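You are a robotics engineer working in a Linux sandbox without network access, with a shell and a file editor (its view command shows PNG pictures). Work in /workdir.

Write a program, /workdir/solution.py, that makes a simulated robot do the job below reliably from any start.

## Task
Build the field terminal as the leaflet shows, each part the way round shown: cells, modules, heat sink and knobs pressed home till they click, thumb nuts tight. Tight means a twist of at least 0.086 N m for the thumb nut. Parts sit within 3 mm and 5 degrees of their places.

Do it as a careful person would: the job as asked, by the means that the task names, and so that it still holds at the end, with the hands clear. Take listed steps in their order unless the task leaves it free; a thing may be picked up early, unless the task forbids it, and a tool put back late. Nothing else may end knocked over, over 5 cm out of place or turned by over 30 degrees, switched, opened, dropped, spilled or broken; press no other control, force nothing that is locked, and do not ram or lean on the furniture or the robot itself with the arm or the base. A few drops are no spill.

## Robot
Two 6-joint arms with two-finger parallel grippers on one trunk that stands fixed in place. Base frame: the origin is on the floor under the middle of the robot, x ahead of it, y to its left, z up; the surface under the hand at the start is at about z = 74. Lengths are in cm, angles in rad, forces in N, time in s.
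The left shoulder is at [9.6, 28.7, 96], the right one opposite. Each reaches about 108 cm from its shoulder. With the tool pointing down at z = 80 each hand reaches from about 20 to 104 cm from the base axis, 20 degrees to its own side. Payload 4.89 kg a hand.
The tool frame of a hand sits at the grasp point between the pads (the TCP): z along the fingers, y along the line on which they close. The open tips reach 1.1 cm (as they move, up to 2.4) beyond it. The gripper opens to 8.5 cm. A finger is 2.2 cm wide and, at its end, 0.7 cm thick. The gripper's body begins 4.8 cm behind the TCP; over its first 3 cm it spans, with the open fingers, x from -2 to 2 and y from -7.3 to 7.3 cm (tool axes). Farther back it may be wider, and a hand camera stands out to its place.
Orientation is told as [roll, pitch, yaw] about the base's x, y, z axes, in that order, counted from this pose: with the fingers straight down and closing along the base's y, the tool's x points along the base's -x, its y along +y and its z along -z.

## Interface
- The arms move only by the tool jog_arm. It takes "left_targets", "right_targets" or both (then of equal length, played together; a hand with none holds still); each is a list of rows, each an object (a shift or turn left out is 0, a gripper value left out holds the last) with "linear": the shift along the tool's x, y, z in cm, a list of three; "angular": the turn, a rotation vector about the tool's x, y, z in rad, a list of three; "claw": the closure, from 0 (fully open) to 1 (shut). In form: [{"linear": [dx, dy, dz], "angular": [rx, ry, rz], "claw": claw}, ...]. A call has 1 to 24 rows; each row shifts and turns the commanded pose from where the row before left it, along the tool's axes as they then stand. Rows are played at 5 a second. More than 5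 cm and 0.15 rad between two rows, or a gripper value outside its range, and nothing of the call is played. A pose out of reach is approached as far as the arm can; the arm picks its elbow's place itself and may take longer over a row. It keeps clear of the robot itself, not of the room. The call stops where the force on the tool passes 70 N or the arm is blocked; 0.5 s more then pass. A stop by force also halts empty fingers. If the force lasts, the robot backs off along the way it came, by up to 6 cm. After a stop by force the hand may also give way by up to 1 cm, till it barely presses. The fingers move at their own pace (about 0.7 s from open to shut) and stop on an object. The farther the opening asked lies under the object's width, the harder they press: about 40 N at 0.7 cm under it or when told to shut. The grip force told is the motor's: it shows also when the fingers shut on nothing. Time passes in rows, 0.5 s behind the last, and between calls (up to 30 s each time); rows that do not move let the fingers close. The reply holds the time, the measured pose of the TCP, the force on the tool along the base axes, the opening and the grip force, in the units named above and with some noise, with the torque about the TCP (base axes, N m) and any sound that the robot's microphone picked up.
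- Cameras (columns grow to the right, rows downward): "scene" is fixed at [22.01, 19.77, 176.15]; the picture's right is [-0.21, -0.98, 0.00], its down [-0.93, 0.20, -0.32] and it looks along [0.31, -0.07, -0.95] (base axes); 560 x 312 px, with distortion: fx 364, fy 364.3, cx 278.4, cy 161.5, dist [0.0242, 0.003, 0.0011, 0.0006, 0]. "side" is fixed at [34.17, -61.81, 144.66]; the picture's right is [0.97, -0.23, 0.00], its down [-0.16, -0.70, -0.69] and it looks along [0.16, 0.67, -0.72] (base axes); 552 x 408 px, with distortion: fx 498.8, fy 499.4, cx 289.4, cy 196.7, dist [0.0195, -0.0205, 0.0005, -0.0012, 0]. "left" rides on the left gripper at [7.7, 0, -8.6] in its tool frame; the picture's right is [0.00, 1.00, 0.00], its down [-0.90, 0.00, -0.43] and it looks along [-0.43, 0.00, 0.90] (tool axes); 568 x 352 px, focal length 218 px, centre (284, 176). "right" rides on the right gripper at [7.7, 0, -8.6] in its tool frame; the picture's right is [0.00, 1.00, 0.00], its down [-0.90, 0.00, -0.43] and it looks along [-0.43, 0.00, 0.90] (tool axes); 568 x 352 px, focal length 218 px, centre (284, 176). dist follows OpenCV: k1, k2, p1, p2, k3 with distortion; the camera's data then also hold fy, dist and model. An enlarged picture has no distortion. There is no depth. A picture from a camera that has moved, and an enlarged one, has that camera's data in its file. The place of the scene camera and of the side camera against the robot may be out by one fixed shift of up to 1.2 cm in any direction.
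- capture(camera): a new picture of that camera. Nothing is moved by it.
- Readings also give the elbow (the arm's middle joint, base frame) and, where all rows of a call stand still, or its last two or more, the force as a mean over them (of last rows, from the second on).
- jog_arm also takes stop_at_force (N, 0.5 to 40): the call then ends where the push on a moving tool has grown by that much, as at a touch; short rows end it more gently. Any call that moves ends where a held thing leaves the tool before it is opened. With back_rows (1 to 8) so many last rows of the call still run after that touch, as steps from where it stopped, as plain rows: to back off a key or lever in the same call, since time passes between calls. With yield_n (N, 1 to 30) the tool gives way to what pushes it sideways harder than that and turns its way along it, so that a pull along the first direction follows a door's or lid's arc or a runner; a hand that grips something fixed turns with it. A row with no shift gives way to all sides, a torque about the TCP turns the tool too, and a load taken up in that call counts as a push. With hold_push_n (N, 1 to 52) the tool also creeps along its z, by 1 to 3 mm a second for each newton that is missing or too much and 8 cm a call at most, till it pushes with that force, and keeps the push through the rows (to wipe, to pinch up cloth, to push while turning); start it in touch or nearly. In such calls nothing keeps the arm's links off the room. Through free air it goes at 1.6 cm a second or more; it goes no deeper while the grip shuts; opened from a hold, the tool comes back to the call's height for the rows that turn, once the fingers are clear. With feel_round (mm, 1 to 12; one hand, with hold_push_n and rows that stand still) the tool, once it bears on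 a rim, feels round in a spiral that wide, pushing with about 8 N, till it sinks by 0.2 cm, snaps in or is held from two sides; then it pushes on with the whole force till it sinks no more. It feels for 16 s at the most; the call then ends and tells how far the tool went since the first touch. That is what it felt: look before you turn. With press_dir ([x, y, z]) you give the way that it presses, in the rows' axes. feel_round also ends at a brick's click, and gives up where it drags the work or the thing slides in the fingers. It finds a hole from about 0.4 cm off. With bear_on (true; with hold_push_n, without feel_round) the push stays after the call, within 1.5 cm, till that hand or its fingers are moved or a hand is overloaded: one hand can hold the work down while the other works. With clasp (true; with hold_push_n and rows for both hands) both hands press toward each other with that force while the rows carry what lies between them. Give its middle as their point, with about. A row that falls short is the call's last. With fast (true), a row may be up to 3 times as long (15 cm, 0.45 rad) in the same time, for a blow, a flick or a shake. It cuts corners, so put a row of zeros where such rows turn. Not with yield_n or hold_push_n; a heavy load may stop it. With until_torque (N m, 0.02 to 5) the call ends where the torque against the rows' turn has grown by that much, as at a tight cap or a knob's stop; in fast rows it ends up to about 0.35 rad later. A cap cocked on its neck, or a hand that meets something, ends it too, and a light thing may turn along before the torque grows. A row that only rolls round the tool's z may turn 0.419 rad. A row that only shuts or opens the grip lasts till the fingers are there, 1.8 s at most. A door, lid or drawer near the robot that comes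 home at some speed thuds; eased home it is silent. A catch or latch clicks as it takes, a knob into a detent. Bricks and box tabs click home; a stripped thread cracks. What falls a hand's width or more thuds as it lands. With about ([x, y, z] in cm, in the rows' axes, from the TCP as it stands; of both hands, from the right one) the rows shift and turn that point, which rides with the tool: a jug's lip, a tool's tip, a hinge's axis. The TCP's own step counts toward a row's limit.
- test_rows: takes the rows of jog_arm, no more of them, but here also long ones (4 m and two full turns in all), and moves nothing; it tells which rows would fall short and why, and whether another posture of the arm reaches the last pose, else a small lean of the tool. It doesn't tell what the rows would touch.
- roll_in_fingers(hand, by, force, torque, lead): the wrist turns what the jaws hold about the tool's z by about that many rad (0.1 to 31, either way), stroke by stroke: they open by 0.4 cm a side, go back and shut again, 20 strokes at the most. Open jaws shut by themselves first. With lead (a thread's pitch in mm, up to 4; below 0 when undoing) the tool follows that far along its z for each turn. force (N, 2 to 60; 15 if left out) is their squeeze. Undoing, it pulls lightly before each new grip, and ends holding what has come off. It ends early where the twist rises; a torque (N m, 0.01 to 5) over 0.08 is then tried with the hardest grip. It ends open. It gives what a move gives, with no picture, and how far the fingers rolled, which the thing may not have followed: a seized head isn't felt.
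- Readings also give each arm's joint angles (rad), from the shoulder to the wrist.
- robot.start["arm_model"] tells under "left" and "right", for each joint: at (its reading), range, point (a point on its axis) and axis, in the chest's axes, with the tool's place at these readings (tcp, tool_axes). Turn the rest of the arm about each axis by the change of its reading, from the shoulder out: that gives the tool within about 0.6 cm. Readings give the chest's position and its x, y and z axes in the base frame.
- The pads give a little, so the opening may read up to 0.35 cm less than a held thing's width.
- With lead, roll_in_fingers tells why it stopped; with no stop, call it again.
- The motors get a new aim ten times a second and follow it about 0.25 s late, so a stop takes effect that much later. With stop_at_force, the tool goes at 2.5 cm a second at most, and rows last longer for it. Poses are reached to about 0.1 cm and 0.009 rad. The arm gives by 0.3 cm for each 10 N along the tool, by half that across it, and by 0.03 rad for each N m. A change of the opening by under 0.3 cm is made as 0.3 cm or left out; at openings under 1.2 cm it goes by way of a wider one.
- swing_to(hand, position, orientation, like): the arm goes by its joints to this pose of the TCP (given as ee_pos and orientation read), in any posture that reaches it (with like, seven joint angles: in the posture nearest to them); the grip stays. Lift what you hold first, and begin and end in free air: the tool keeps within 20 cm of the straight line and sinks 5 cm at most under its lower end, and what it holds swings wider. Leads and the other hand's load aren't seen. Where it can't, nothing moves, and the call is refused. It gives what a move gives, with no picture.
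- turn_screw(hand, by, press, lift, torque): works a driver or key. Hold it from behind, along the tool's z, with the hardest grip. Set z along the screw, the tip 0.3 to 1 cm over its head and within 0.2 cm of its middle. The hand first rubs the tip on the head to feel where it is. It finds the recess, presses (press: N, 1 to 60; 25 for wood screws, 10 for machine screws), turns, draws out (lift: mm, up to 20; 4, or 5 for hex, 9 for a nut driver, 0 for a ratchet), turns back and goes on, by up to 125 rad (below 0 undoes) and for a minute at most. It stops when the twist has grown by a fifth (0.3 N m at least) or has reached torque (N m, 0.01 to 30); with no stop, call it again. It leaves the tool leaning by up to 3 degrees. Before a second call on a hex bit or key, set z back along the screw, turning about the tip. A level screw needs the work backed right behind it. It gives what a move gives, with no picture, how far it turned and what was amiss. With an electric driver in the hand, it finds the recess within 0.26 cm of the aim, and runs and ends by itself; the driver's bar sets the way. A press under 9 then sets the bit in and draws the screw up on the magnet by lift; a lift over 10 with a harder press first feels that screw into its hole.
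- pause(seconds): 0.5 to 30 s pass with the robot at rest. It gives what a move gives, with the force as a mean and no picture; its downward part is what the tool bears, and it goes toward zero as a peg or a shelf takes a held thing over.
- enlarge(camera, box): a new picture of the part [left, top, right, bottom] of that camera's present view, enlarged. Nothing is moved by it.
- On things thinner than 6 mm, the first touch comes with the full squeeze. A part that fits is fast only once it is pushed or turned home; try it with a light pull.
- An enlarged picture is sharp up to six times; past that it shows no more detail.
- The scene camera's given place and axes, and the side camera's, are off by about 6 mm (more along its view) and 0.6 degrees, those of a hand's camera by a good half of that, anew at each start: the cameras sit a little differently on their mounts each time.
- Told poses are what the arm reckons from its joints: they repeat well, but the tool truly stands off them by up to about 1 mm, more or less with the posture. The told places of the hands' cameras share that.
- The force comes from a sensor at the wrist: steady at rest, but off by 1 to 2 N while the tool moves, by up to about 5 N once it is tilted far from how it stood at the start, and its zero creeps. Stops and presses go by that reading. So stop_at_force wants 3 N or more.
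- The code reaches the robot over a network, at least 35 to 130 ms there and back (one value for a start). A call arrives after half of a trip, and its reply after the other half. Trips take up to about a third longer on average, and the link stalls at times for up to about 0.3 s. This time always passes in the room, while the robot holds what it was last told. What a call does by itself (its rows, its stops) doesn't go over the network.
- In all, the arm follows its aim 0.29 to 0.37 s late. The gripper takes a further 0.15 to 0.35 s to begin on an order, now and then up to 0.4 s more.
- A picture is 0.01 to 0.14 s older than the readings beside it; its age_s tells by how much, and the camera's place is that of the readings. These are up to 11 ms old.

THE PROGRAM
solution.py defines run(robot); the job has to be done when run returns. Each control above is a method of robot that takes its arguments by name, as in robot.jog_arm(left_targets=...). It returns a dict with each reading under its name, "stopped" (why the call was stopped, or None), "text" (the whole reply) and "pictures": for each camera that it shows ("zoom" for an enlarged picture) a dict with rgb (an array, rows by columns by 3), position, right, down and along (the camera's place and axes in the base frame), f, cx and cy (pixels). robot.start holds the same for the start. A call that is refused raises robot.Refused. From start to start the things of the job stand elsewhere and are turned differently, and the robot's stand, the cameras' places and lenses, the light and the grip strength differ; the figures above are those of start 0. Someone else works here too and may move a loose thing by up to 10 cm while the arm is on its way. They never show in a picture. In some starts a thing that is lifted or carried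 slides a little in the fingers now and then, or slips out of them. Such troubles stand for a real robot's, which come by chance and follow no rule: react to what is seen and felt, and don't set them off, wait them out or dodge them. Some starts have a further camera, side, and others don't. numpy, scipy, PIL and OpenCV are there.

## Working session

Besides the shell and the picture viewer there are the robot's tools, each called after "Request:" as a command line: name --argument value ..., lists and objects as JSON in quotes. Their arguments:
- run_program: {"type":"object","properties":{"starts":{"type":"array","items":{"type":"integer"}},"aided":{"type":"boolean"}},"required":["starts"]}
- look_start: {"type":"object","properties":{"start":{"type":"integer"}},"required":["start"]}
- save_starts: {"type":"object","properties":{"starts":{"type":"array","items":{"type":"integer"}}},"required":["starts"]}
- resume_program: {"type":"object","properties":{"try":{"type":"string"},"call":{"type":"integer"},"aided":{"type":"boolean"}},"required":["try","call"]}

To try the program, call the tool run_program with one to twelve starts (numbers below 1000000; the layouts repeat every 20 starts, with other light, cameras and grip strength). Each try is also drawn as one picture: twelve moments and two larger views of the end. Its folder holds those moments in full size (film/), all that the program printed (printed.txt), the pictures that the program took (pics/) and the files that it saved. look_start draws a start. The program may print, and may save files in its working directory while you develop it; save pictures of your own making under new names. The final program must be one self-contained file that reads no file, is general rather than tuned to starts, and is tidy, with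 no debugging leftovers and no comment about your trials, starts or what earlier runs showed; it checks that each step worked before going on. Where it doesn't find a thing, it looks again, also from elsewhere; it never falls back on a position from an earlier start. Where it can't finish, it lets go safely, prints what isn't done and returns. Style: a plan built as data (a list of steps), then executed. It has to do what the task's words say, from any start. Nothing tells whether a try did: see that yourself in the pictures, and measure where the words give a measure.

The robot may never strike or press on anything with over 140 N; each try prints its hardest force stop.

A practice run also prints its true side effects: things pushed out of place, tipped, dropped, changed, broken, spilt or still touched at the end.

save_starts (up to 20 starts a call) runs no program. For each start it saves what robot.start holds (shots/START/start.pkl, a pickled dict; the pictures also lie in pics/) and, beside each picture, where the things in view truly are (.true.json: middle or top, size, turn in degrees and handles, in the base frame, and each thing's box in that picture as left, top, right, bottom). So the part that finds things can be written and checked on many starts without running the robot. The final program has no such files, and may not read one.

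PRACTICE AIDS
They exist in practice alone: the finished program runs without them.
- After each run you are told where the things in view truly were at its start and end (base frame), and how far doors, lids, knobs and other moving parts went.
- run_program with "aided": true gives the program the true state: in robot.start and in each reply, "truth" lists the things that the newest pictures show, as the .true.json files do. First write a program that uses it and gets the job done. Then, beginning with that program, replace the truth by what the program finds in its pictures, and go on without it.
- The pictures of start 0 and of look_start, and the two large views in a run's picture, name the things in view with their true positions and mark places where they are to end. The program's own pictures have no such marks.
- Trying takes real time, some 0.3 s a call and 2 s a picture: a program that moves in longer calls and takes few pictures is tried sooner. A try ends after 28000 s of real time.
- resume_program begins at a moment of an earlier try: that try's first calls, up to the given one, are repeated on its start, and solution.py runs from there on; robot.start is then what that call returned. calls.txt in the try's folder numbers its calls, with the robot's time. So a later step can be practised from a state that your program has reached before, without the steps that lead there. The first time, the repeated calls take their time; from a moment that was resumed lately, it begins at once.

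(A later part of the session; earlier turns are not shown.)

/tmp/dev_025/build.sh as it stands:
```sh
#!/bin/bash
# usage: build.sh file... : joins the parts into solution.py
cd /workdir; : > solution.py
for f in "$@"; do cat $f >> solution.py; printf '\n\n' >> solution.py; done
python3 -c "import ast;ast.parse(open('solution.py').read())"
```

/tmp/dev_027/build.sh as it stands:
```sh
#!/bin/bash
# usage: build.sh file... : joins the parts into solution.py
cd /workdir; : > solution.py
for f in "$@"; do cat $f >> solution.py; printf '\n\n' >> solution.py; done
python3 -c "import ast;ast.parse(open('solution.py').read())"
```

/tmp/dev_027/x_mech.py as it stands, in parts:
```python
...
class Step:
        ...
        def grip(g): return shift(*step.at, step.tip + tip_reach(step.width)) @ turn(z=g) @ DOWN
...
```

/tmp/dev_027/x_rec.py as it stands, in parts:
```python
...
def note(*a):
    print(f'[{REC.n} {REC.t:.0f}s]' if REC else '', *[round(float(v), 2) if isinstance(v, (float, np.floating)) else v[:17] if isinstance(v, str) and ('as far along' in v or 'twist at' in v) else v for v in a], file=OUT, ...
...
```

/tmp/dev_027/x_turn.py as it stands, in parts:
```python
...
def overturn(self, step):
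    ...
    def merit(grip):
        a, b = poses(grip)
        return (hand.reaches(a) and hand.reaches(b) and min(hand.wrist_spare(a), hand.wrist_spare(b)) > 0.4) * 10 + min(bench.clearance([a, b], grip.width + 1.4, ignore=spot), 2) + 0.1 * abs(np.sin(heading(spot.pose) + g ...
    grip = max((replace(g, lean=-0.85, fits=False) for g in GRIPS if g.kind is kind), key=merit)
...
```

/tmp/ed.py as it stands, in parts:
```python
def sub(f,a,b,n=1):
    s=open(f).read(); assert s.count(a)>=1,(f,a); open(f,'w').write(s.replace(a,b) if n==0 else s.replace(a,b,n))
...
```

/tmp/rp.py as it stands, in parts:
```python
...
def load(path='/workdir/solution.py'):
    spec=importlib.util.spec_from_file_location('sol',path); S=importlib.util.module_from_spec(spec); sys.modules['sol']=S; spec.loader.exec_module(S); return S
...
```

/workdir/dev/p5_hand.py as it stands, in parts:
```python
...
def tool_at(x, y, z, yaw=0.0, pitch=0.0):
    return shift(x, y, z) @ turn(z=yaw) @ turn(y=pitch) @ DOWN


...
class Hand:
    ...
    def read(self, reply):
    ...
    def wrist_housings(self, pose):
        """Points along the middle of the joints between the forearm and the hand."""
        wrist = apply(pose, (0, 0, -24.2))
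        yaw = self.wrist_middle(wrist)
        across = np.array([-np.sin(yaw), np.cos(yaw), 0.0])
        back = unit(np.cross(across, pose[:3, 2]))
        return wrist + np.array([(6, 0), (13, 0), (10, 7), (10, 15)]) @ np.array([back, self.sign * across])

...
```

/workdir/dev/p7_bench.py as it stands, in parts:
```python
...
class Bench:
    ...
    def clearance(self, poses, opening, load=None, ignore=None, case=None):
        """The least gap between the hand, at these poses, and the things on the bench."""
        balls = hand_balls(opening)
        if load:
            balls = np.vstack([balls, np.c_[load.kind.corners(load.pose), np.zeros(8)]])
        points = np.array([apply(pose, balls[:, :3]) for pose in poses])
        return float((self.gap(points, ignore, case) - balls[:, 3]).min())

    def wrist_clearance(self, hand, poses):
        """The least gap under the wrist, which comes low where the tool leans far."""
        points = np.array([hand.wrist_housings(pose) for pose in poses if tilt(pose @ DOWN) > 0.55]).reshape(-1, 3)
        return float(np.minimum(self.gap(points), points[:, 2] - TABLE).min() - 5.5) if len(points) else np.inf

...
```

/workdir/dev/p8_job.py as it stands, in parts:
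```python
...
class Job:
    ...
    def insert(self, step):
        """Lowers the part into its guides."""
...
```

View /tmp/a.jpg

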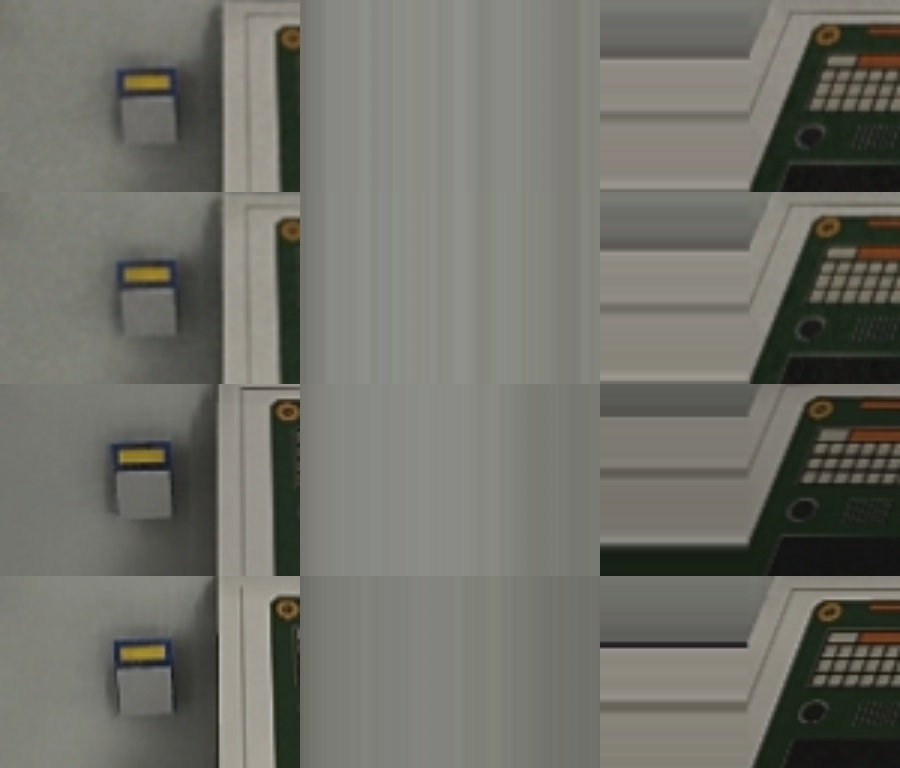

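```bash
cd /workdir && python3 - <<'E'
import sys,pickle,numpy as np; sys.path.insert(0,'/tmp'); import rp
S=rp.load(); np.set_printoptions(precision=1,suppress=True)
class R: start=pickle.load(open('shots/0/start.pkl','rb'))
for side in ('left','right'):
    h=S.Hand(R,side,[]); print(side,h.gains.round(2),h.wrist_housings(h.pose).round(1).tolist(),(np.array(R.start['arm_model'][side]['point'][4:6])+(0,0,96)).tolist())
b=S.Bench()
for pitch in (-0.5,-0.6,-0.7,-0.85,-1.0,-1.2,0.85,1.2):
    print(pitch,[round(b.wrist_clearance(h,[S.tool_at(60,-20,76,yaw,pitch)]),1) for yaw in (0.2,1.0,1.77,-1.37)])
E
cat > dev/x_dark.py <<'E'
# practice only: darkens the hand cameras, unless one is strongly tinted as it is
_noise = np.random.default_rng(0)
def _darken(p):
    p['rgb'] = np.clip(p['rgb'] * 0.4 + _noise.normal(0, 1.3, p['rgb'].shape[:2] + (1,)), 0, 255).round().astype(np.uint8)
_job_init, _view = Job.__init__, Hand.view
def _init(self, robot):
    _job_init(self, robot)
    Hand.dark = max(h.gains.max() / h.gains.min() for h in self.hands) < 1.33
    note('gains', Hand.dark, self.left.gains, self.right.gains)
    if Hand.dark:
        for side in ('left', 'right'): _darken(robot.start['pictures'][side])
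        _job_init(self, robot); note('gains', self.left.gains, self.right.gains)
def _dark_view(self, picture):
    if Hand.dark: _darken(picture)
    return _view(self, picture)
Job.__init__, Hand.view = _init, _dark_view
E
cat dev/p0_head.py | tail -12; head -5 dev/p1_geom.py; bash dev/build.sh dev/p0_head.py dev/p[1-8]_*.py dev/x_rec.py dev/x_dark.py && python3 - <<'E'
import sys,pickle,numpy as np,cv2; sys.path.insert(0,'/tmp'); import os; os.chdir('/tmp'); import rp
S=rp.load()
class R: start=pickle.load(open('/workdir/shots/1015/start.pkl','rb'))
S.Job(R); R.start=pickle.load(open('/workdir/shots/1002/start.pkl','rb')); S.Job(R); print(open('/tmp/notes.txt').read())
E
```

```text
left [0.9 0.9 0.9] [[59.9, 42.6, 123.4], [53.1, 40.8, 123.4], [54.2, 48.3, 123.4], [52.2, 56.0, 123.4]] [[52.75, 53.78, 123.36], [56.03, 41.51, 123.36]]
right [0.8 0.9 0.9] [[60.6, -16.1, 126.2], [53.7, -17.6, 126.2], [58.2, -23.8, 126.2], [60.0, -31.6, 126.2]] [[59.44, -29.35, 126.23], [56.68, -16.95, 126.23]]
-0.5 [inf, inf, inf, inf]
-0.6 [9.1, 12.4, 17.6, 17.2]
-0.7 [6.6, 10.4, 16.5, 16.1]
-0.85 [2.7, 7.0, 14.7, 14.2]
-1.0 [-1.4, 3.2, 12.7, 12.0]
-1.2 [-6.8, -2.9, 9.7, 9.1]
0.85 [17.0, 16.5, 14.2, 14.7]
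1.2 [10.9, 10.7, 9.1, 9.7]
"""Builds the field terminal from the loose parts on the bench.

The hand cameras survey the bench and are calibrated on the case. PLAN then lists the parts in the leaflet's order.
Each is found by its colours, measured by fitting its shape to the edges in a close picture, gripped, measured again
in the fingers, lowered into its guides by feel, laid, clicked or screwed home, and checked by sight. A part that was
moved, has slid or has fallen is looked for and taken up anew.
"""
from collections import Counter
from dataclasses import dataclass, replace
from itertools import chain, product

import cv2
 gains True [0.87 0.9  0.97] [0.91 1.05 1.2 ]
 gains [2.18 2.27 2.43] [2.3  2.62 3.02]
 gains True [0.94 0.91 0.89] [0.93 0.85 0.81]
 gains [2.36 2.3  2.23] [2.33 2.12 2.04]
```

Request:
run_program --starts '[120,1015,1033,1002,1008,1029]' --aided false

```text
start 120: the program ran to its end; ended at 1787 s after 677 calls; force stops 0; side effects: none; picture: runs/030_start120/film.png
truly, at the start (base frame, cm): terminal case middle [58.5, 5.5, 76.6], turned -90.0 degrees; round speaker middle [46.9, -14.9, 74.6], turned -105.0 degrees; keyboard unit middle [61.6, -11.0, 74.5], turned -99.0 degrees; display unit middle [40.6, -5.3, 74.4], turned -166.0 degrees; face plate middle [60.7, 26.3, 75.5], turned -87.0 degrees; battery cell middle [52.9, -8.3, 74.9], turned -75.0 degrees; battery cell middle [41.6, 15.0, 74.9], turned 43.0 degrees; processor module middle [74.0, -7.8, 74.5], turned -110.0 degrees; heat sink middle [70.8, -25.4, 74.6], turned 144.0 degrees; radio module middle [74.1, -19.2, 74.5], turned -80.0 degrees; thumb nut middle [82.3, 31.1, 74.5], turned 59.0 degrees; thumb nut middle [43.7, 25.8, 74.5],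 turned -79.0 degrees; thumb nut middle [65.2, 43.3, 74.5], turned -82.0 degrees; thumb nut middle [71.3, 2.2, 74.5], turned -48.0 degrees; encoder knob middle [71.8, -1.9, 74.7], turned 62.0 degrees; encoder knob middle [72.5, 12.8, 74.7], turned -3.0 degrees
truly, at the end (base frame, cm): terminal case middle [58.3, 5.7, 76.6], turned -90.0 degrees; round speaker middle [58.7, 5.7, 75.2], turned -120.0 degrees; keyboard unit middle [54.2, 5.6, 77.2], turned -90.0 degrees; display unit middle [62.4, 5.6, 77.1], turned -90.0 degrees; face plate middle [58.4, 5.6, 77.9], turned -90.0 degrees; battery cell middle [52.1, 5.7, 75.6], turned -90.0 degrees; battery cell middle [55.2, 5.7, 75.6], turned -90.0 degrees; processor module middle [63.1, 8.0, 75.1], turned -90.0 degrees; heat sink middle [63.1, 7.7, 76.0], turned 180.0 degrees; radio module middle [63.1, 2.9, 75.1], turned -89.0 degrees; thumb nut middle [66.1, 0.2, 78.8], turned -77.0 degrees; thumb nut middle [66.1, 11.1, 78.8], turned -136.0 degrees; thumb nut middle [50.6, 11.1, 78.8], turned -152.0 degrees; thumb nut middle [50.6, 0.2, 78.8], turned -110.0 degrees; encoder knob middle [58.3, 9.8, 79.0], turned 90.0 degrees; encoder knob middle [58.3, 1.6, 79.0], turned -34.0 degrees
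The terminal is built.

start 1015: the program ran to its end; ended at 1643 s after 623 calls; force stops 0; side effects: none; picture: runs/030_start1015/film.png
truly, at the start (base frame, cm): terminal case middle [69.5, -3.1, 76.6], turned -97.0 degrees; round speaker middle [86.2, -29.7, 74.6], turned -39.0 degrees; keyboard unit middle [52.4, -2.4, 74.5], turned -67.0 degrees; display unit middle [78.4, -19.2, 74.4], turned 92.0 degrees; face plate middle [66.2, 15.1, 75.5], turned -91.0 degrees; battery cell middle [64.8, -19.8, 74.9], turned -48.0 degrees; battery cell middle [82.7, 0.6, 74.9], turned -104.0 degrees; processor module middle [79.0, -30.8, 74.5], turned 164.0 degrees; heat sink middle [88.9, -35.0, 74.6], turned 120.0 degrees; radio module middle [73.1, -39.5, 74.5], turned 146.0 degrees; thumb nut middle [53.7, 14.4, 74.5], turned -40.0 degrees; thumb nut middle [66.2, 28.3, 74.5], turned -170.0 degrees; thumb nut middle [89.5, 19.1, 74.5], turned 127.0 degrees; thumb nut middle [79.6, 11.5, 74.5], turned 15.0 degrees; encoder knob middle [82.5, 26.6, 74.7], turned -34.0 degrees; encoder knob middle [76.1, 26.3, 74.7], turned 41.0 degrees
truly, at the end (base frame, cm): terminal case middle [69.4, -3.2, 76.6], turned -96.0 degrees; round speaker middle [69.7, -3.2, 75.2], turned -165.0 degrees; keyboard unit middle [65.4, -2.7, 77.2], turned -96.0 degrees; display unit middle [73.4, -3.7, 77.1], turned 83.0 degrees; face plate middle [69.4, -3.2, 77.9], turned -96.0 degrees; battery cell middle [63.2, -2.5, 75.6], turned -97.0 degrees; battery cell middle [66.3, -2.9, 75.6], turned -96.0 degrees; processor module middle [74.4, -1.5, 75.1], turned -97.0 degrees; heat sink middle [74.4, -1.8, 76.0], turned -96.0 degrees; radio module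 middle [73.8, -6.5, 75.1], turned -97.0 degrees; thumb nut middle [61.1, -7.8, 78.8], turned -90.0 degrees; thumb nut middle [62.3, 3.1, 78.8], turned 156.0 degrees; thumb nut middle [77.7, 1.3, 78.8], turned 166.0 degrees; thumb nut middle [76.5, -9.5, 78.8], turned -94.0 degrees; encoder knob middle [69.9, 0.9, 79.0], turned -69.0 degrees; encoder knob middle [68.9, -7.3, 79.0], turned 4.0 degrees
The terminal is built.

start 1033: the program ran to its end; ended at 1654 s after 614 calls; force stops 0; side effects: none; picture: runs/030_start1033/film.png
truly, at the start (base frame, cm): terminal case middle [68.5, 1.3, 76.6], turned -90.0 degrees; round speaker middle [78.5, -27.8, 74.6], turned 75.0 degrees; keyboard unit middle [46.6, -1.4, 74.5], turned 91.0 degrees; display unit middle [73.8, -16.5, 74.4], turned -73.0 degrees; face plate middle [71.1, 18.3, 75.5], turned -94.0 degrees; battery cell middle [86.7, -24.4, 74.9], turned 56.0 degrees; battery cell middle [54.8, -32.9, 74.9], turned -165.0 degrees; processor module middle [58.3, -12.9, 74.5], turned 8.0 degrees; heat sink middle [83.9, -5.0, 74.6], turned 142.0 degrees; radio module middle [50.0, -24.4, 74.5], turned -114.0 degrees; thumb nut middle [43.4, 8.7, 74.5], turned 13.0 degrees; thumb nut middle [83.3, 27.0, 74.5], turned -131.0 degrees; thumb nut middle [42.2, 19.7, 74.5], turned -135.0 degrees; thumb nut middle [53.7, -1.0, 74.5], turned -30.0 degrees; encoder knob middle [56.8, 9.0, 74.7], turned 64.0 degrees; encoder knob middle [52.9, 24.9, 74.7], turned -9.0 degrees
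truly, at the end (base frame, cm): terminal case middle [68.5, 1.5, 76.6], turned -90.0 degrees; round speaker middle [68.8, 1.6, 75.2], turned 120.0 degrees; keyboard unit middle [64.4, 1.5, 77.2], turned -90.0 degrees; display unit middle [72.5, 1.5, 77.1], turned 90.0 degrees; face plate middle [68.5, 1.5, 77.9], turned -90.0 degrees; battery cell middle [65.4, 1.5, 75.6], turned -90.0 degrees; battery cell middle [62.3, 1.5, 75.6], turned -89.0 degrees; processor module middle [73.3, 3.9, 75.1], turned -90.0 degrees; heat sink middle [73.3, 3.6, 76.0], turned -180.0 degrees; radio module middle [73.3, -1.2, 75.1], turned -89.0 degrees; thumb nut middle [76.2, 7.0, 78.8], turned -13.0 degrees; thumb nut middle [76.3, -3.9, 78.8], turned -138.0 degrees; thumb nut middle [60.8, -4.0, 78.8], turned 174.0 degrees; thumb nut middle [60.7, 6.9, 78.8], turned -73.0 degrees; encoder knob middle [68.4, 5.6, 79.0], turned 66.0 degrees; encoder knob middle [68.5, -2.6, 79.0], turned -39.0 degrees
The terminal is built.

start 1002: the program ran to its end; ended at 1666 s after 646 calls; force stops 0; side effects: none; picture: runs/030_start1002/film.png
truly, at the start (base frame, cm): terminal case middle [65.4, 7.7, 76.6], turned -91.0 degrees; round speaker middle [78.4, 1.3, 74.6], turned 39.0 degrees; keyboard unit middle [57.0, -6.9, 74.5], turned -89.0 degrees; display unit middle [66.8, -8.0, 74.4], turned -66.0 degrees; face plate middle [67.0, 23.9, 75.5], turned -83.0 degrees; battery cell middle [77.5, -15.2, 74.9], turned 87.0 degrees; battery cell middle [41.8, -23.2, 74.9], turned -4.0 degrees; processor module middle [44.3, -3.7, 74.5], turned -77.0 degrees; heat sink middle [78.2, -7.0, 74.6], turned 127.0 degrees; radio module middle [75.3, -22.3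, 74.5], turned 4.0 degrees; thumb nut middle [51.9, 25.0, 74.5], turned -37.0 degrees; thumb nut middle [50.4, 20.0, 74.5], turned 53.0 degrees; thumb nut middle [73.6, 34.1, 74.5], turned 93.0 degrees; thumb nut middle [78.2, 34.1, 74.5], turned -123.0 degrees; encoder knob middle [77.8, 8.8, 74.7], turned -12.0 degrees; encoder knob middle [44.1, 10.8, 74.7], turned -141.0 degrees
truly, at the end (base frame, cm): terminal case middle [65.5, 7.8, 76.6], turned -91.0 degrees; round speaker middle [65.7, 7.8, 75.2], turned 38.0 degrees; keyboard unit middle [61.3, 7.9, 77.2], turned -91.0 degrees; display unit middle [69.5, 7.7, 77.1], turned 89.0 degrees; face plate middle [65.5, 7.8, 77.9], turned -91.0 degrees; battery cell middle [62.4, 7.8, 75.6], turned -90.0 degrees; battery cell middle [59.3, 7.8, 75.6], turned -91.0 degrees; processor module middle [70.3, 10.0, 75.1], turned -91.0 degrees; heat sink middle [70.3, 9.7, 76.0], turned 89.0 degrees; radio module middle [70.2, 4.9, 75.1], turned -91.0 degrees; thumb nut middle [73.2, 2.2, 78.8], turned -173.0 degrees; thumb nut middle [57.8, 13.3, 78.8], turned 37.0 degrees; thumb nut middle [73.3, 13.1, 78.8], turned 58.0 degrees; thumb nut middle [57.7, 2.4, 78.8], turned -175.0 degrees; encoder knob middle [65.5, 11.9, 79.0], turned 12.0 degrees; encoder knob middle [65.4, 3.7, 79.0], turned -144.0 degrees
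The terminal is built.

start 1008: the program ran to its end; ended at 1660 s after 601 calls; force stops 0; side effects: none; picture: runs/030_start1008/film.png
truly, at the start (base frame, cm): terminal case middle [63.5, -4.5, 76.6], turned -90.0 degrees; round speaker middle [66.7, -32.6, 74.6], turned -56.0 degrees; keyboard unit middle [44.0, -8.3, 74.5], turned -154.0 degrees; display unit middle [62.9, -21.1, 74.4], turned -108.0 degrees; face plate middle [71.7, 14.7, 75.5], turned -91.0 degrees; battery cell middle [42.7, -33.0, 74.9], turned 138.0 degrees; battery cell middle [77.8, -30.8, 74.9], turned -148.0 degrees; processor module middle [63.4, -40.4, 74.5], turned -134.0 degrees; heat sink middle [42.5, -20.7, 74.6], turned -54.0 degrees; radio module middle [88.3, -30.2, 74.5], turned 92.0 degrees; thumb nut middle [53.0, 19.2, 74.5], turned 67.0 degrees; thumb nut middle [60.3, 28.5, 74.5], turned 65.0 degrees; thumb nut middle [79.0, 1.0, 74.5], turned -71.0 degrees; thumb nut middle [45.0, 9.3, 74.5], turned 101.0 degrees; encoder knob middle [75.8, -12.8, 74.7], turned 31.0 degrees; encoder knob middle [72.5, -21.9, 74.7], turned -15.0 degrees
truly, at the end (base frame, cm): terminal case middle [63.5, -4.4, 76.6], turned -90.0 degrees; round speaker middle [63.8, -4.4, 75.2], turned -42.0 degrees; keyboard unit middle [59.5, -4.4, 77.2], turned -90.0 degrees; display unit middle [67.6, -4.4, 77.1], turned -90.0 degrees; face plate middle [63.5, -4.4, 77.9], turned -89.0 degrees; battery cell middle [57.3, -4.5, 75.6], turned -90.0 degrees; battery cell middle [60.4, -4.4, 75.6], turned -90.0 degrees; processor module middle [68.3, -2.1, 75.1], turned -90.0 degrees; heat sink middle [68.3, -2.4, 76.0], turned -90.0 degrees; thumb nut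 middle [71.3, 1.0, 78.8], turned 18.0 degrees; thumb nut middle [71.3, -9.9, 78.8], turned 55.0 degrees; thumb nut middle [55.8, 1.0, 78.8], turned -122.0 degrees; thumb nut middle [55.8, -9.9, 78.8], turned 70.0 degrees; encoder knob middle [63.5, -0.3, 79.0], turned 77.0 degrees; encoder knob middle [63.5, -8.5, 79.0], turned 11.0 degrees; yellow plug middle [53.8, -55.0, 74.6], turned 90.0 degrees
The terminal is built.

start 1029: the program ran to its end; ended at 1713 s after 637 calls; force stops 0; side effects: none; picture: runs/030_start1029/film.png
truly, at the start (base frame, cm): terminal case middle [64.1, 5.6, 76.6], turned -90.0 degrees; round speaker middle [78.2, 1.4, 74.6], turned -66.0 degrees; keyboard unit middle [46.1, 6.3, 74.5], turned 47.0 degrees; display unit middle [72.2, -10.9, 74.4], turned 80.0 degrees; face plate middle [62.2, 20.8, 75.5], turned -88.0 degrees; battery cell middle [61.9, -9.2, 74.9], turned -122.0 degrees; battery cell middle [35.7, -8.0, 74.9], turned 58.0 degrees; processor module middle [76.3, -20.9, 74.5], turned 150.0 degrees; heat sink middle [86.4, -24.4, 74.6], turned -26.0 degrees; radio module middle [66.7, -26.3, 74.5], turned 8.0 degrees; thumb nut middle [48.0, 32.2, 74.5], turned 40.0 degrees; thumb nut middle [61.8, 36.4, 74.5], turned -58.0 degrees; thumb nut middle [36.9, 22.7, 74.5], turned 119.0 degrees; thumb nut middle [68.8, 41.6, 74.5], turned -88.0 degrees; encoder knob middle [76.2, 14.2, 74.7], turned 35.0 degrees; encoder knob middle [78.5, -8.4, 74.7], turned 174.0 degrees
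truly, at the end (base frame, cm): terminal case middle [64.1, 5.4, 76.6], turned -90.0 degrees; round speaker middle [64.4, 5.4, 75.2], turned -81.0 degrees; keyboard unit middle [60.0, 5.5, 77.2], turned -90.0 degrees; display unit middle [68.2, 5.4, 77.1], turned 90.0 degrees; face plate middle [64.2, 5.5, 77.9], turned -90.0 degrees; battery cell middle [61.0, 5.4, 75.6], turned -90.0 degrees; battery cell middle [57.9, 5.4, 75.6], turned -90.0 degrees; processor module middle [68.9, 7.8, 75.1], turned -90.0 degrees; heat sink middle [68.9, 7.5, 76.0], turned 0.0 degrees; radio module middle [68.9, 2.7, 75.1], turned -90.0 degrees; thumb nut middle [71.9, 0.0, 78.8], turned -16.0 degrees; thumb nut middle [71.8, 10.9, 78.8], turned -100.0 degrees; thumb nut middle [56.4, 0.0, 78.8], turned 4.0 degrees; thumb nut middle [56.3, 10.9, 78.8], turned -138.0 degrees; encoder knob middle [64.1, 9.5, 79.0], turned -21.0 degrees; encoder knob middle [64.1, 1.3, 79.0], turned -169.0 degrees
The terminal is built.
```

```bash
cd /workdir; for r in runs/030_*; do echo "== $r"; grep -n "gains\|TROUBLE\|STOP\|located\|calibrated" $r/notes.txt | grep -v "push on\|grown" | sed 's/\[[-0-9. ]*\] \(0\.[0-9]*\)$/\1/' | cut -c1-150 | head -14; done
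```

```text
== runs/030_start1002
1:[0 0s] gains True [0.94 0.91 0.89] [0.93 0.85 0.81]
2:[0 0s] gains [2.36 2.3  2.23] [2.33 2.12 2.04]
4:[70 88s] calibrated left 0.81
5:[83 115s] calibrated right 0.9
32:[106 170s]   located 0.95 [ 66.99 -17.62  74.5 ] 0.02 True
240:[434 738s] TROUBLE the knob 2 does not click
== runs/030_start1008
1:[0 0s] gains True [0.98 1.01 1.03] [1.02 1.07 1.09]
2:[0 0s] gains [2.46 2.54 2.59] [2.58 2.66 2.76]
4:[71 91s] calibrated left 0.87
5:[84 118s] calibrated right 0.89
23:[93 150s]   located 0.89 [ 88.41 -30.3   74.64] 0.02 True
== runs/030_start1015
1:[0 0s] gains True [0.87 0.9  0.97] [0.91 1.05 1.2 ]
2:[0 0s] gains [2.18 2.27 2.43] [2.3  2.62 3.02]
4:[71 89s] calibrated left 0.85
5:[84 115s] calibrated right 0.87
== runs/030_start1029
1:[0 0s] gains True [0.85 0.85 0.81] [1.08 1.06 0.98]
2:[0 0s] gains [2.12 2.12 2.04] [2.74 2.66 2.47]
4:[71 90s] calibrated left 0.88
5:[84 117s] calibrated right 0.88
309:[589 1472s]    STOP stopped in row 10 (left hand): the held thing left the tool; the commanded pose is now the measured one
310:[589 1472s] TROUBLE the left arm was stopped: stopped in row 10 (left hand): the held thing left the tool; the commanded pose is now the measured 
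318:[598 1489s]   located 0.76 [45.43 13.95 74.46] 0.13 True
== runs/030_start1033
1:[0 0s] gains True [0.77 0.77 0.78] [0.98 0.89 0.85]
2:[0 0s] gains [1.93 1.93 1.94] [2.46 2.24 2.14]
4:[71 92s] calibrated left 0.84
5:[84 119s] calibrated right 0.88
== runs/030_start120
1:[0 0s] gains False [1.14 1.12 1.11] [1.27 0.99 0.85]
3:[71 91s] calibrated left 0.9
4:[84 118s] calibrated right 0.9
119:[255 434s]    STOP stopped in row 10 (right hand): the held thing left the tool; the commanded pose is now the measured one
120:[255 434s] TROUBLE the right arm was stopped: stopped in row 10 (right hand): the held thing left the tool; the commanded pose is now the measured
127:[263 446s]   located 0.84 [ 70.66 -25.27  74.62] 0.01 True
158:[317 554s]   located 0.99 [40.5  -5.26 74.49] 0.0 True
166:[328 576s]    STOP stopped in row 17 (right hand): the held thing left the tool; the commanded pose is now the measured one
167:[328 576s] TROUBLE the right arm was stopped: stopped in row 17 (right hand): the held thing left the tool; the commanded pose is now the measured
173:[336 589s]   located 1.0 [60.2  13.64 77.14] 0.55 False
180:[347 619s]    STOP stopped in row 13 (left hand): the held thing left the tool; the commanded pose is now the measured one
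181:[347 619s] TROUBLE the left arm was stopped: stopped in row 13 (left hand): the held thing left the tool; the commanded pose is now the measured o
186:[356 635s]   located 1.0 [42.24 14.78 74.46] 0.0 True
```

```bash
cd /workdir && sed -n 212,262p runs/030_start1002/notes.txt | cut -c1-190
```

```text
[395 677s]   touch [-0.02 -0.01  0.73] [ 0.  -0.1  0.1]
[396 679s]   push [-0.03 -0.04  0.09] [-4.6 -2.4  7.5]
[398 682s]   push 15 0.06 [-6.4 -1.1 15.3]
[399 684s]    HEARD snap
[399 684s]   push 25 -0.43 [-5.5 -0.2 21.4]
[400 685s]   eased [-1.5 -2.2  4.8] [ 0.04 -0.09  0.15]
[405 692s]   case [-0.04  0.08  0.06 -0.    0.   -0.01] 0.83
[406 692s]   seated [-0.    0.01 -0.04 -0.01 -0.   -0.  ] 0.99
[406 692s] ===== knob 2
[408 695s]   grasp [77.61  8.66 74.69] 0.0 ('left', 0.0, 0, 0, 0, 0.0, 2.3)
[410 698s]   nearby [(0.85, 77.8, 8.8)]
[411 698s]   close look [ 0.19  0.13 -0.   -0.    0.   -0.  ] 1.0
[415 706s]   at grasp [ 0.05 -0.13 -0.04  0.    0.    0.  ] tool [ 0.03 -0.02 -0.  ] 0.99
[416 708s]   shut 1.75 21.7 [-0.5 -0.1  0.4]
[417 708s]   load [-0.  0. -0.]/0.98 [-0.01  0.01  0.02]/0.98 [-0.    0.04 -0.02]/0.99 [ 0.04  0.03 -0.  ]
[417 708s]   slide [0. 0. 0.]
[420 714s]   case [-0.1  -0.2  -0.04  0.    0.    0.  ] 0.85
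[424 718s]   load [-0.08  0.04 -0.  ]/0.99 [ 0.03  0.03 -0.18]/1.00 [-0.03  0.02 -0.08]/0.97 [0.01 0.01 0.  ]
[424 718s]   slide [0.08 0.04 0.  ]
[425 718s]   case [ 0.1  -0.01 -0.02  0.   -0.    0.01] 0.7
[425 718s]   pin [ 0.06  0.02  0.02 -0.    0.    0.  ] 0.88
[427 723s]   align [-0.01  0.03  0.02] [0.01 0.   0.  ]
[428 726s]   touch [0.01 0.   0.1 ] [-0.3  0.1  1.2]
[429 728s]   push 15 -0.01 [-0.8  0.8 14.5]
[430 730s]   push 25 -0.54 [-4.1 -0.1 25.4]
[431 732s]   push 35 -0.54 [-6.2  0.9 34.4]
[432 734s]   push 45 -0.54 [-9.1  2.4 45.1]
[433 735s]   eased [ 0.  -0.8  4.9] [0.05 0.02 0.34]
[434 738s] TROUBLE the knob 2 does not click
[434 738s] ===== knob 2
[438 750s]   put down [47.98  4.98 73.59] 0.0 0.0
[440 755s]   grasp [47.98  4.98 74.69] 0.0 ('left', 5.76, 0, 0, 0, 0.0, 2.4)
[442 758s]   nearby [(0.86, 48.0, 5.1)]
[443 758s]   close look [-0.02  0.11 -0.   -0.   -0.   -0.  ] 1.0
[447 766s]   at grasp [ 0.   -0.13 -0.03 -0.    0.   -0.  ] tool [ 0.01  0.06 -0.02] 0.98
[448 768s]   shut 1.75 26.3 [-0.2 -0.1  0.5]
[449 768s]   load [ 0.03  0.05 -0.  ]/0.98 [0.02 0.05 0.02]/0.98 [0.03 0.1  0.01]/0.99 [0.06 0.   0.  ]
[449 768s]   slide [-0.    0.06  0.  ]
[452 775s]   case [-0.1  -0.03  0.01 -0.    0.01 -0.  ] 0.86
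[456 779s]   load [ 0.01  0.01 -0.  ]/0.99 [-0.01  0.02  0.04]/0.98 [ 0.03  0.02 -0.01]/0.98 [ 0.01 -0.01 -0.  ]
[456 779s]   slide [-0.    0.02  0.  ]
[457 779s]   case [ 0.09 -0.    0.01 -0.   -0.    0.  ] 0.7
[457 779s]   pin [-0.05  0.06 -0.    0.    0.   -0.  ] 0.85
[459 785s]   align [ 0.02  0.02 -0.03] [0.   0.   0.01]
[460 787s]   touch [-0.02  0.02  0.72] [-0.4  0.   1.2]
[461 789s]   push [-0.02  0.02  0.71] [-2.6 -1.2  9. ]
[465 794s]   load [-0.03  0.   -0.  ]/0.99 [-0.   -0.   -0.04]/0.99 [ 0.02 -0.02 -0.1 ]/0.99 [ 0.   -0.01 -0.  ]
[465 794s]   slide [ 0.02 -0.01 -0.  ]
[466 794s]   case [ 0.07  0.02 -0.08 -0.   -0.   -0.01] 0.83
[466 794s]   pin [ 0.01  0.03  0.   -0.    0.    0.  ] 0.95
[468 799s]   align [0.03 0.   0.01] [-0.  0.  0.]
```

```bash
cd /workdir && python3 - <<'E'
exec(open('/tmp/ed.py').read())
sub('dev/x_turn.py',"min(bench.clearance([a, b], grip.width + 1.4, ignore=spot), 2)","min(bench.clearance([a, b], grip.width + 1.4, ignore=spot), bench.wrist_clearance(hand, [a, b]), 2)")
E
bash dev/build.sh dev/p0_head.py dev/p[1-8]_*.py dev/x_rec.py dev/x_turn.py && echo built
```

```text
built
```

Request:
run_program --starts '[86,91,93]' --aided false

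```text
start 86: the program ran to its end; ended at 2212 s after 900 calls; force stops 0; side effects: none; picture: runs/031_start86/film.png
truly, at the start (base frame, cm): terminal case middle [56.5, 1.7, 76.6], turned -84.0 degrees; round speaker middle [47.0, -36.2, 74.6], turned -1.0 degrees; keyboard unit middle [35.5, -14.0, 74.5], turned 81.0 degrees; display unit middle [58.3, -15.5, 74.4], turned 26.0 degrees; face plate middle [62.4, 18.7, 75.5], turned -100.0 degrees; battery cell middle [73.0, -5.5, 74.9], turned 179.0 degrees; battery cell middle [48.8, -17.0, 74.9], turned -100.0 degrees; processor module middle [65.8, -24.8, 74.5], turned 16.0 degrees; heat sink middle [70.7, -10.8, 74.6], turned -35.0 degrees; radio module middle [69.3, -19.2, 74.5], turned 102.0 degrees; thumb nut middle [78.0, 30.6, 74.5], turned 107.0 degrees; thumb nut middle [75.0, 6.9, 74.5], turned -170.0 degrees; thumb nut middle [55.6, 34.1, 74.5], turned -59.0 degrees; thumb nut middle [76.3, 0.5, 74.5], turned -171.0 degrees; encoder knob middle [49.0, 14.1, 74.7], turned 24.0 degrees; encoder knob middle [42.1, 26.9, 74.7], turned -127.0 degrees
truly, at the end (base frame, cm): terminal case middle [56.4, 1.7, 76.6], turned -84.0 degrees; round speaker middle [47.0, -36.2, 74.6], turned -1.0 degrees; keyboard unit middle [35.5, -14.0, 74.5], turned 81.0 degrees; display unit middle [58.0, -15.3, 74.4], turned 28.0 degrees; face plate middle [62.3, 19.0, 75.5], turned -111.0 degrees; battery cell middle [73.0, -5.5, 74.9], turned 179.0 degrees; battery cell middle [48.8, -17.0, 74.9], turned -100.0 degrees; processor module middle [55.6, -35.0, 75.6], turned 15.0 degrees; heat sink middle [70.7, -10.8, 74.6], turned -35.0 degrees; radio module middle [55.0, -35.5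, 74.5], turned 106.0 degrees; thumb nut middle [78.0, 30.6, 74.5], turned 107.0 degrees; thumb nut middle [75.0, 6.9, 74.5], turned -170.0 degrees; thumb nut middle [55.6, 34.1, 74.5], turned -59.0 degrees; thumb nut middle [76.3, 0.5, 74.5], turned -171.0 degrees; encoder knob middle [49.0, 14.1, 74.7], turned 24.0 degrees; encoder knob middle [42.1, 26.9, 74.7], turned -127.0 degrees
Stopped: call cap.
       ~~~~~~~^^^^^^^^^^^^^^^^
  File "solution.py", line 1343, in go
    hand.move(*points, opening=opening, stride=2.2 if hand.load else 4.5, **guard)
    ~~~~~~~~~^^^^^^^^^^^^^^^^^^^^^^^^^^^^^^^^^^^^^^^^^^^^^^^^^^^^^^^^^^^^^^^^^^^^^
  File "solution.py", line 1015, in move
    if not self.play(poses, opening, rest, **options):
           ~~~~~~~~~^^^^^^^^^^^^^^^^^^^^^^^^^^^^^^^^^
  File "solution.py", line 985, in play
    self.read(self.call('jog_arm', **{self.side + '_targets': rows}, **options))
              ~~~~~~~~~^^^^^^^^^^^^^^^^^^^^^^^^^^^^^^^^^^^^^^^^^^^^^^^^^^^^^^^^
  File "solution.py", line 936, in call
    return getattr(self.robot, control)(**arguments)
           ~~~~~~~~~~~~~~~~~~~~~~~~~~~~^^^^^^^^^^^^^
  File "solution.py", line 2034, in call
    if self.n >= CAP: raise SystemError('call cap')
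                      ^^^^^^^^^^^^^^^^^^^^^^^^^^^^^
SystemError: call cap

start 91: the program ran to its end; ended at 1067 s after 519 calls; force stops 0; side effects: none; picture: runs/031_start91/film.png
truly, at the start (base frame, cm): terminal case middle [54.9, -3.1, 76.6], turned 92.0 degrees; round speaker middle [79.4, -25.1, 74.6], turned 176.0 degrees; keyboard unit middle [53.7, -19.4, 74.5], turned -85.0 degrees; display unit middle [35.6, -20.5, 74.4], turned 75.0 degrees; face plate middle [61.8, 13.5, 75.5], turned -97.0 degrees; battery cell middle [46.9, -16.3, 74.9], turned 92.0 degrees; battery cell middle [70.5, -17.3, 74.9], turned -67.0 degrees; processor module middle [73.4, -27.4, 74.5], turned -148.0 degrees; heat sink middle [78.9, -9.7, 74.6], turned 30.0 degrees; radio module middle [78.5, -15.8, 74.5], turned 47.0 degrees; thumb nut middle [43.9, 7.1, 74.5], turned 61.0 degrees; thumb nut middle [70.0, 37.2, 74.5], turned -87.0 degrees; thumb nut middle [73.0, -4.9, 74.5], turned 88.0 degrees; thumb nut middle [56.6, 25.4, 74.5], turned 6.0 degrees; encoder knob middle [76.9, 12.7, 74.7], turned -93.0 degrees; encoder knob middle [60.6, 25.1, 74.7], turned 179.0 degrees
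truly, at the end (base frame, cm): terminal case middle [54.8, -3.1, 76.6], turned 92.0 degrees; round speaker middle [54.6, -3.0, 75.2], turned 145.0 degrees; keyboard unit middle [53.7, -19.4, 74.5], turned -85.0 degrees; display unit middle [35.6, -20.5, 74.4], turned 75.0 degrees; face plate middle [61.8, 13.5, 75.5], turned -97.0 degrees; battery cell middle [46.9, -16.3, 74.9], turned 92.0 degrees; battery cell middle [70.5, -17.3, 74.9], turned -67.0 degrees; processor module middle [50.1, -5.5, 75.1], turned 92.0 degrees; heat sink middle [50.1, -5.2, 76.0], turned 92.0 degrees; radio module middle [50.0, -0.4, 75.1], turned 91.0 degrees; thumb nut middle [43.9, 7.1, 74.5], turned 61.0 degrees; thumb nut middle [70.0, 37.2, 74.5], turned -87.0 degrees; thumb nut middle [73.0, -4.9, 74.5], turned 88.0 degrees; thumb nut middle [56.6, 25.4, 74.5], turned 6.0 degrees; encoder knob middle [76.9, 12.7, 74.7], turned -93.0 degrees; encoder knob middle [60.6, 25.1, 74.7], turned 179.0 degrees
Not done: front cell, back cell, display, keyboard, face plate, knob 1, knob 2, thumb nut 1, thumb nut 2, thumb nut 3, thumb nut 4

start 93: the program ran to its end; ended at 800 s after 388 calls; force stops 0; side effects: none; picture: runs/031_start93/film.png
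truly, at the start (base frame, cm): terminal case middle [68.5, 1.3, 76.6], turned -90.0 degrees; round speaker middle [78.5, -27.8, 74.6], turned 75.0 degrees; keyboard unit middle [46.6, -1.4, 74.5], turned 91.0 degrees; display unit middle [73.8, -16.5, 74.4], turned -73.0 degrees; face plate middle [71.1, 18.3, 75.5], turned -94.0 degrees; battery cell middle [86.7, -24.4, 74.9], turned 56.0 degrees; battery cell middle [54.8, -32.9, 74.9], turned -165.0 degrees; processor module middle [58.3, -12.9, 74.5], turned 8.0 degrees; heat sink middle [83.9, -5.0, 74.6], turned 142.0 degrees; radio module middle [50.0, -24.4, 74.5], turned -114.0 degrees; thumb nut middle [43.4, 8.7, 74.5], turned 13.0 degrees; thumb nut middle [83.3, 27.0, 74.5], turned -131.0 degrees; thumb nut middle [42.2, 19.7, 74.5], turned -135.0 degrees; thumb nut middle [53.7, -1.0, 74.5], turned -30.0 degrees; encoder knob middle [56.8, 9.0, 74.7], turned 64.0 degrees; encoder knob middle [52.9, 24.9, 74.7], turned -9.0 degrees
truly, at the end (base frame, cm): terminal case middle [68.5, 1.4, 76.6], turned -90.0 degrees; round speaker middle [68.8, 1.4, 75.2], turned 99.0 degrees; keyboard unit middle [46.6, -1.4, 74.5], turned 91.0 degrees; display unit middle [73.8, -16.5, 74.4], turned -73.0 degrees; face plate middle [71.1, 18.3, 75.5], turned -94.0 degrees; battery cell middle [86.7, -24.4, 74.9], turned 56.0 degrees; battery cell middle [54.8, -32.9, 74.9], turned -165.0 degrees; processor module middle [73.3, 3.7, 75.1], turned -90.0 degrees; heat sink middle [73.3, 3.4, 76.0], turned 90.0 degrees; radio module middle [73.3, -1.4, 75.1], turned -89.0 degrees; thumb nut middle [43.4, 8.7, 74.5], turned 13.0 degrees; thumb nut middle [83.3, 27.0, 74.5], turned -131.0 degrees; thumb nut middle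 [42.2, 19.7, 74.5], turned -135.0 degrees; thumb nut middle [53.7, -1.0, 74.5], turned -30.0 degrees; encoder knob middle [56.8, 9.0, 74.7], turned 64.0 degrees; encoder knob middle [52.9, 24.9, 74.7], turned -9.0 degrees
Not done: front cell, back cell, display, keyboard, face plate, knob 1, knob 2, thumb nut 1, thumb nut 2, thumb nut 3, thumb nut 4
```

```bash
cd /workdir; for r in $(ls -d runs/* | tail -3); do echo "== $r"; grep "OVERTURN\|DROPPED\|TROUBLE\|STOP\|GAVE\|put down\|seated" $r/notes.txt | grep -v "push on\|grown" | cut -c1-130 | head -32; done
```

```text
== runs/031_start86
[100 162s]   put down [ 55.68 -34.97  74.  ] 0.0 0.0
[102 167s] OVERTURN 12.1
[112 193s] DROPPED [ 56.19 -37.81  78.51] 2.04
[806 2016s] GAVE UP no radio module could be picked up
[822 2050s]   put down [ 55.65 -35.08  75.07] 0.01 0.01
[824 2054s] OVERTURN 12.1
== runs/031_start91
[100 161s]   put down [ 64.63 -21.49  74.01] 0.0 0.0
[102 165s] OVERTURN 12.07
[112 190s] DROPPED [ 62.62 -23.49  78.41] 2.03
[133 239s]   put down [ 49.41 -30.55  74.99] 0.23 -0.87
[184 336s]   seated [ 0.01 -0.   -0.05  0.   -0.01 -0.  ] 0.99
[199 365s]   put down [ 64.47 -24.53  74.  ] 0.0 0.0
[201 370s] OVERTURN 9.73
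[211 392s] DROPPED [ 62.17 -26.1   78.63] 2.05
[232 444s]   put down [ 60.18 -39.04  76.04] 1.44 0.87
[268 516s]   seated [ 0.03  0.   -0.07  0.02 -0.02  0.01] 0.96
[283 546s]   put down [ 67.48 -25.92  74.02] 0.0 0.01
[285 551s] OVERTURN 12.09
[296 577s] DROPPED [ 69.09 -23.14  78.97] 2.05
[339 654s]   seated [ 0.06 -0.    0.01  0.01 -0.01 -0.  ] 0.93
[354 682s]   put down [ 63.03 -18.47  74.04] 0.0 0.0
[356 687s] OVERTURN 10.39
[366 710s] DROPPED [ 60.4  -19.98  78.75] 2.05
[387 757s]   put down [ 66.98 -27.85  75.48] 1.53 -0.87
[405 802s]   put down [ 67.43 -27.56  74.83] 0.01 -0.75
[423 849s]   put down [ 68.01 -27.12  75.39] 1.36 0.87
[441 895s]   put down [ 67.54 -27.43  74.81] 0.1 0.55
[459 940s]   put down [ 67.92 -27.2   75.43] 1.56 0.87
[478 988s]   put down [ 67.42 -27.41  75.1 ] 0.11 0.87
[518 1062s]   seated [-0.   -0.01  0.04 -0.   -0.   -0.  ] 0.98
== runs/031_start93
[100 167s]   put down [ 43.51 -19.99  74.05] 0.01 0.0
[102 172s] OVERTURN 12.09
[112 198s] DROPPED [ 42.33 -22.69  78.3 ] 2.05
[151 275s]   seated [0.   0.03 0.04 0.02 0.   0.01] 0.99
[166 305s]   put down [ 49.51 -14.07  74.03] 0.0 0.0
[168 309s] OVERTURN 12.01
[178 334s] DROPPED [ 46.7  -14.47  78.54] 2.05
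[199 390s]   put down [ 42.99 -21.09  75.58] 1.43 -0.87
[237 468s]   seated [-0.02  0.    0.02  0.    0.01  0.01] 0.97
[252 501s]   put down [ 66.   -33.39  74.03] 0.0 0.01
[254 506s] OVERTURN 12.1
[265 535s] DROPPED [ 65.95 -36.57  78.9 ] 2.05
[302 605s]   seated [-0.06  0.02  0.   -0.01  0.01 -0.  ] 0.91
[317 636s]   put down [ 64.52 -15.46  74.06] 0.01 0.01
[319 641s] OVERTURN 9.6
[329 668s] DROPPED [ 62.77 -17.81  78.83] 2.07
[350 723s]   put down [ 58.39 -20.    74.92] 0.01 -0.81
[386 793s]   seated [ 0.    0.01  0.07 -0.   -0.01  0.  ] 0.89
```

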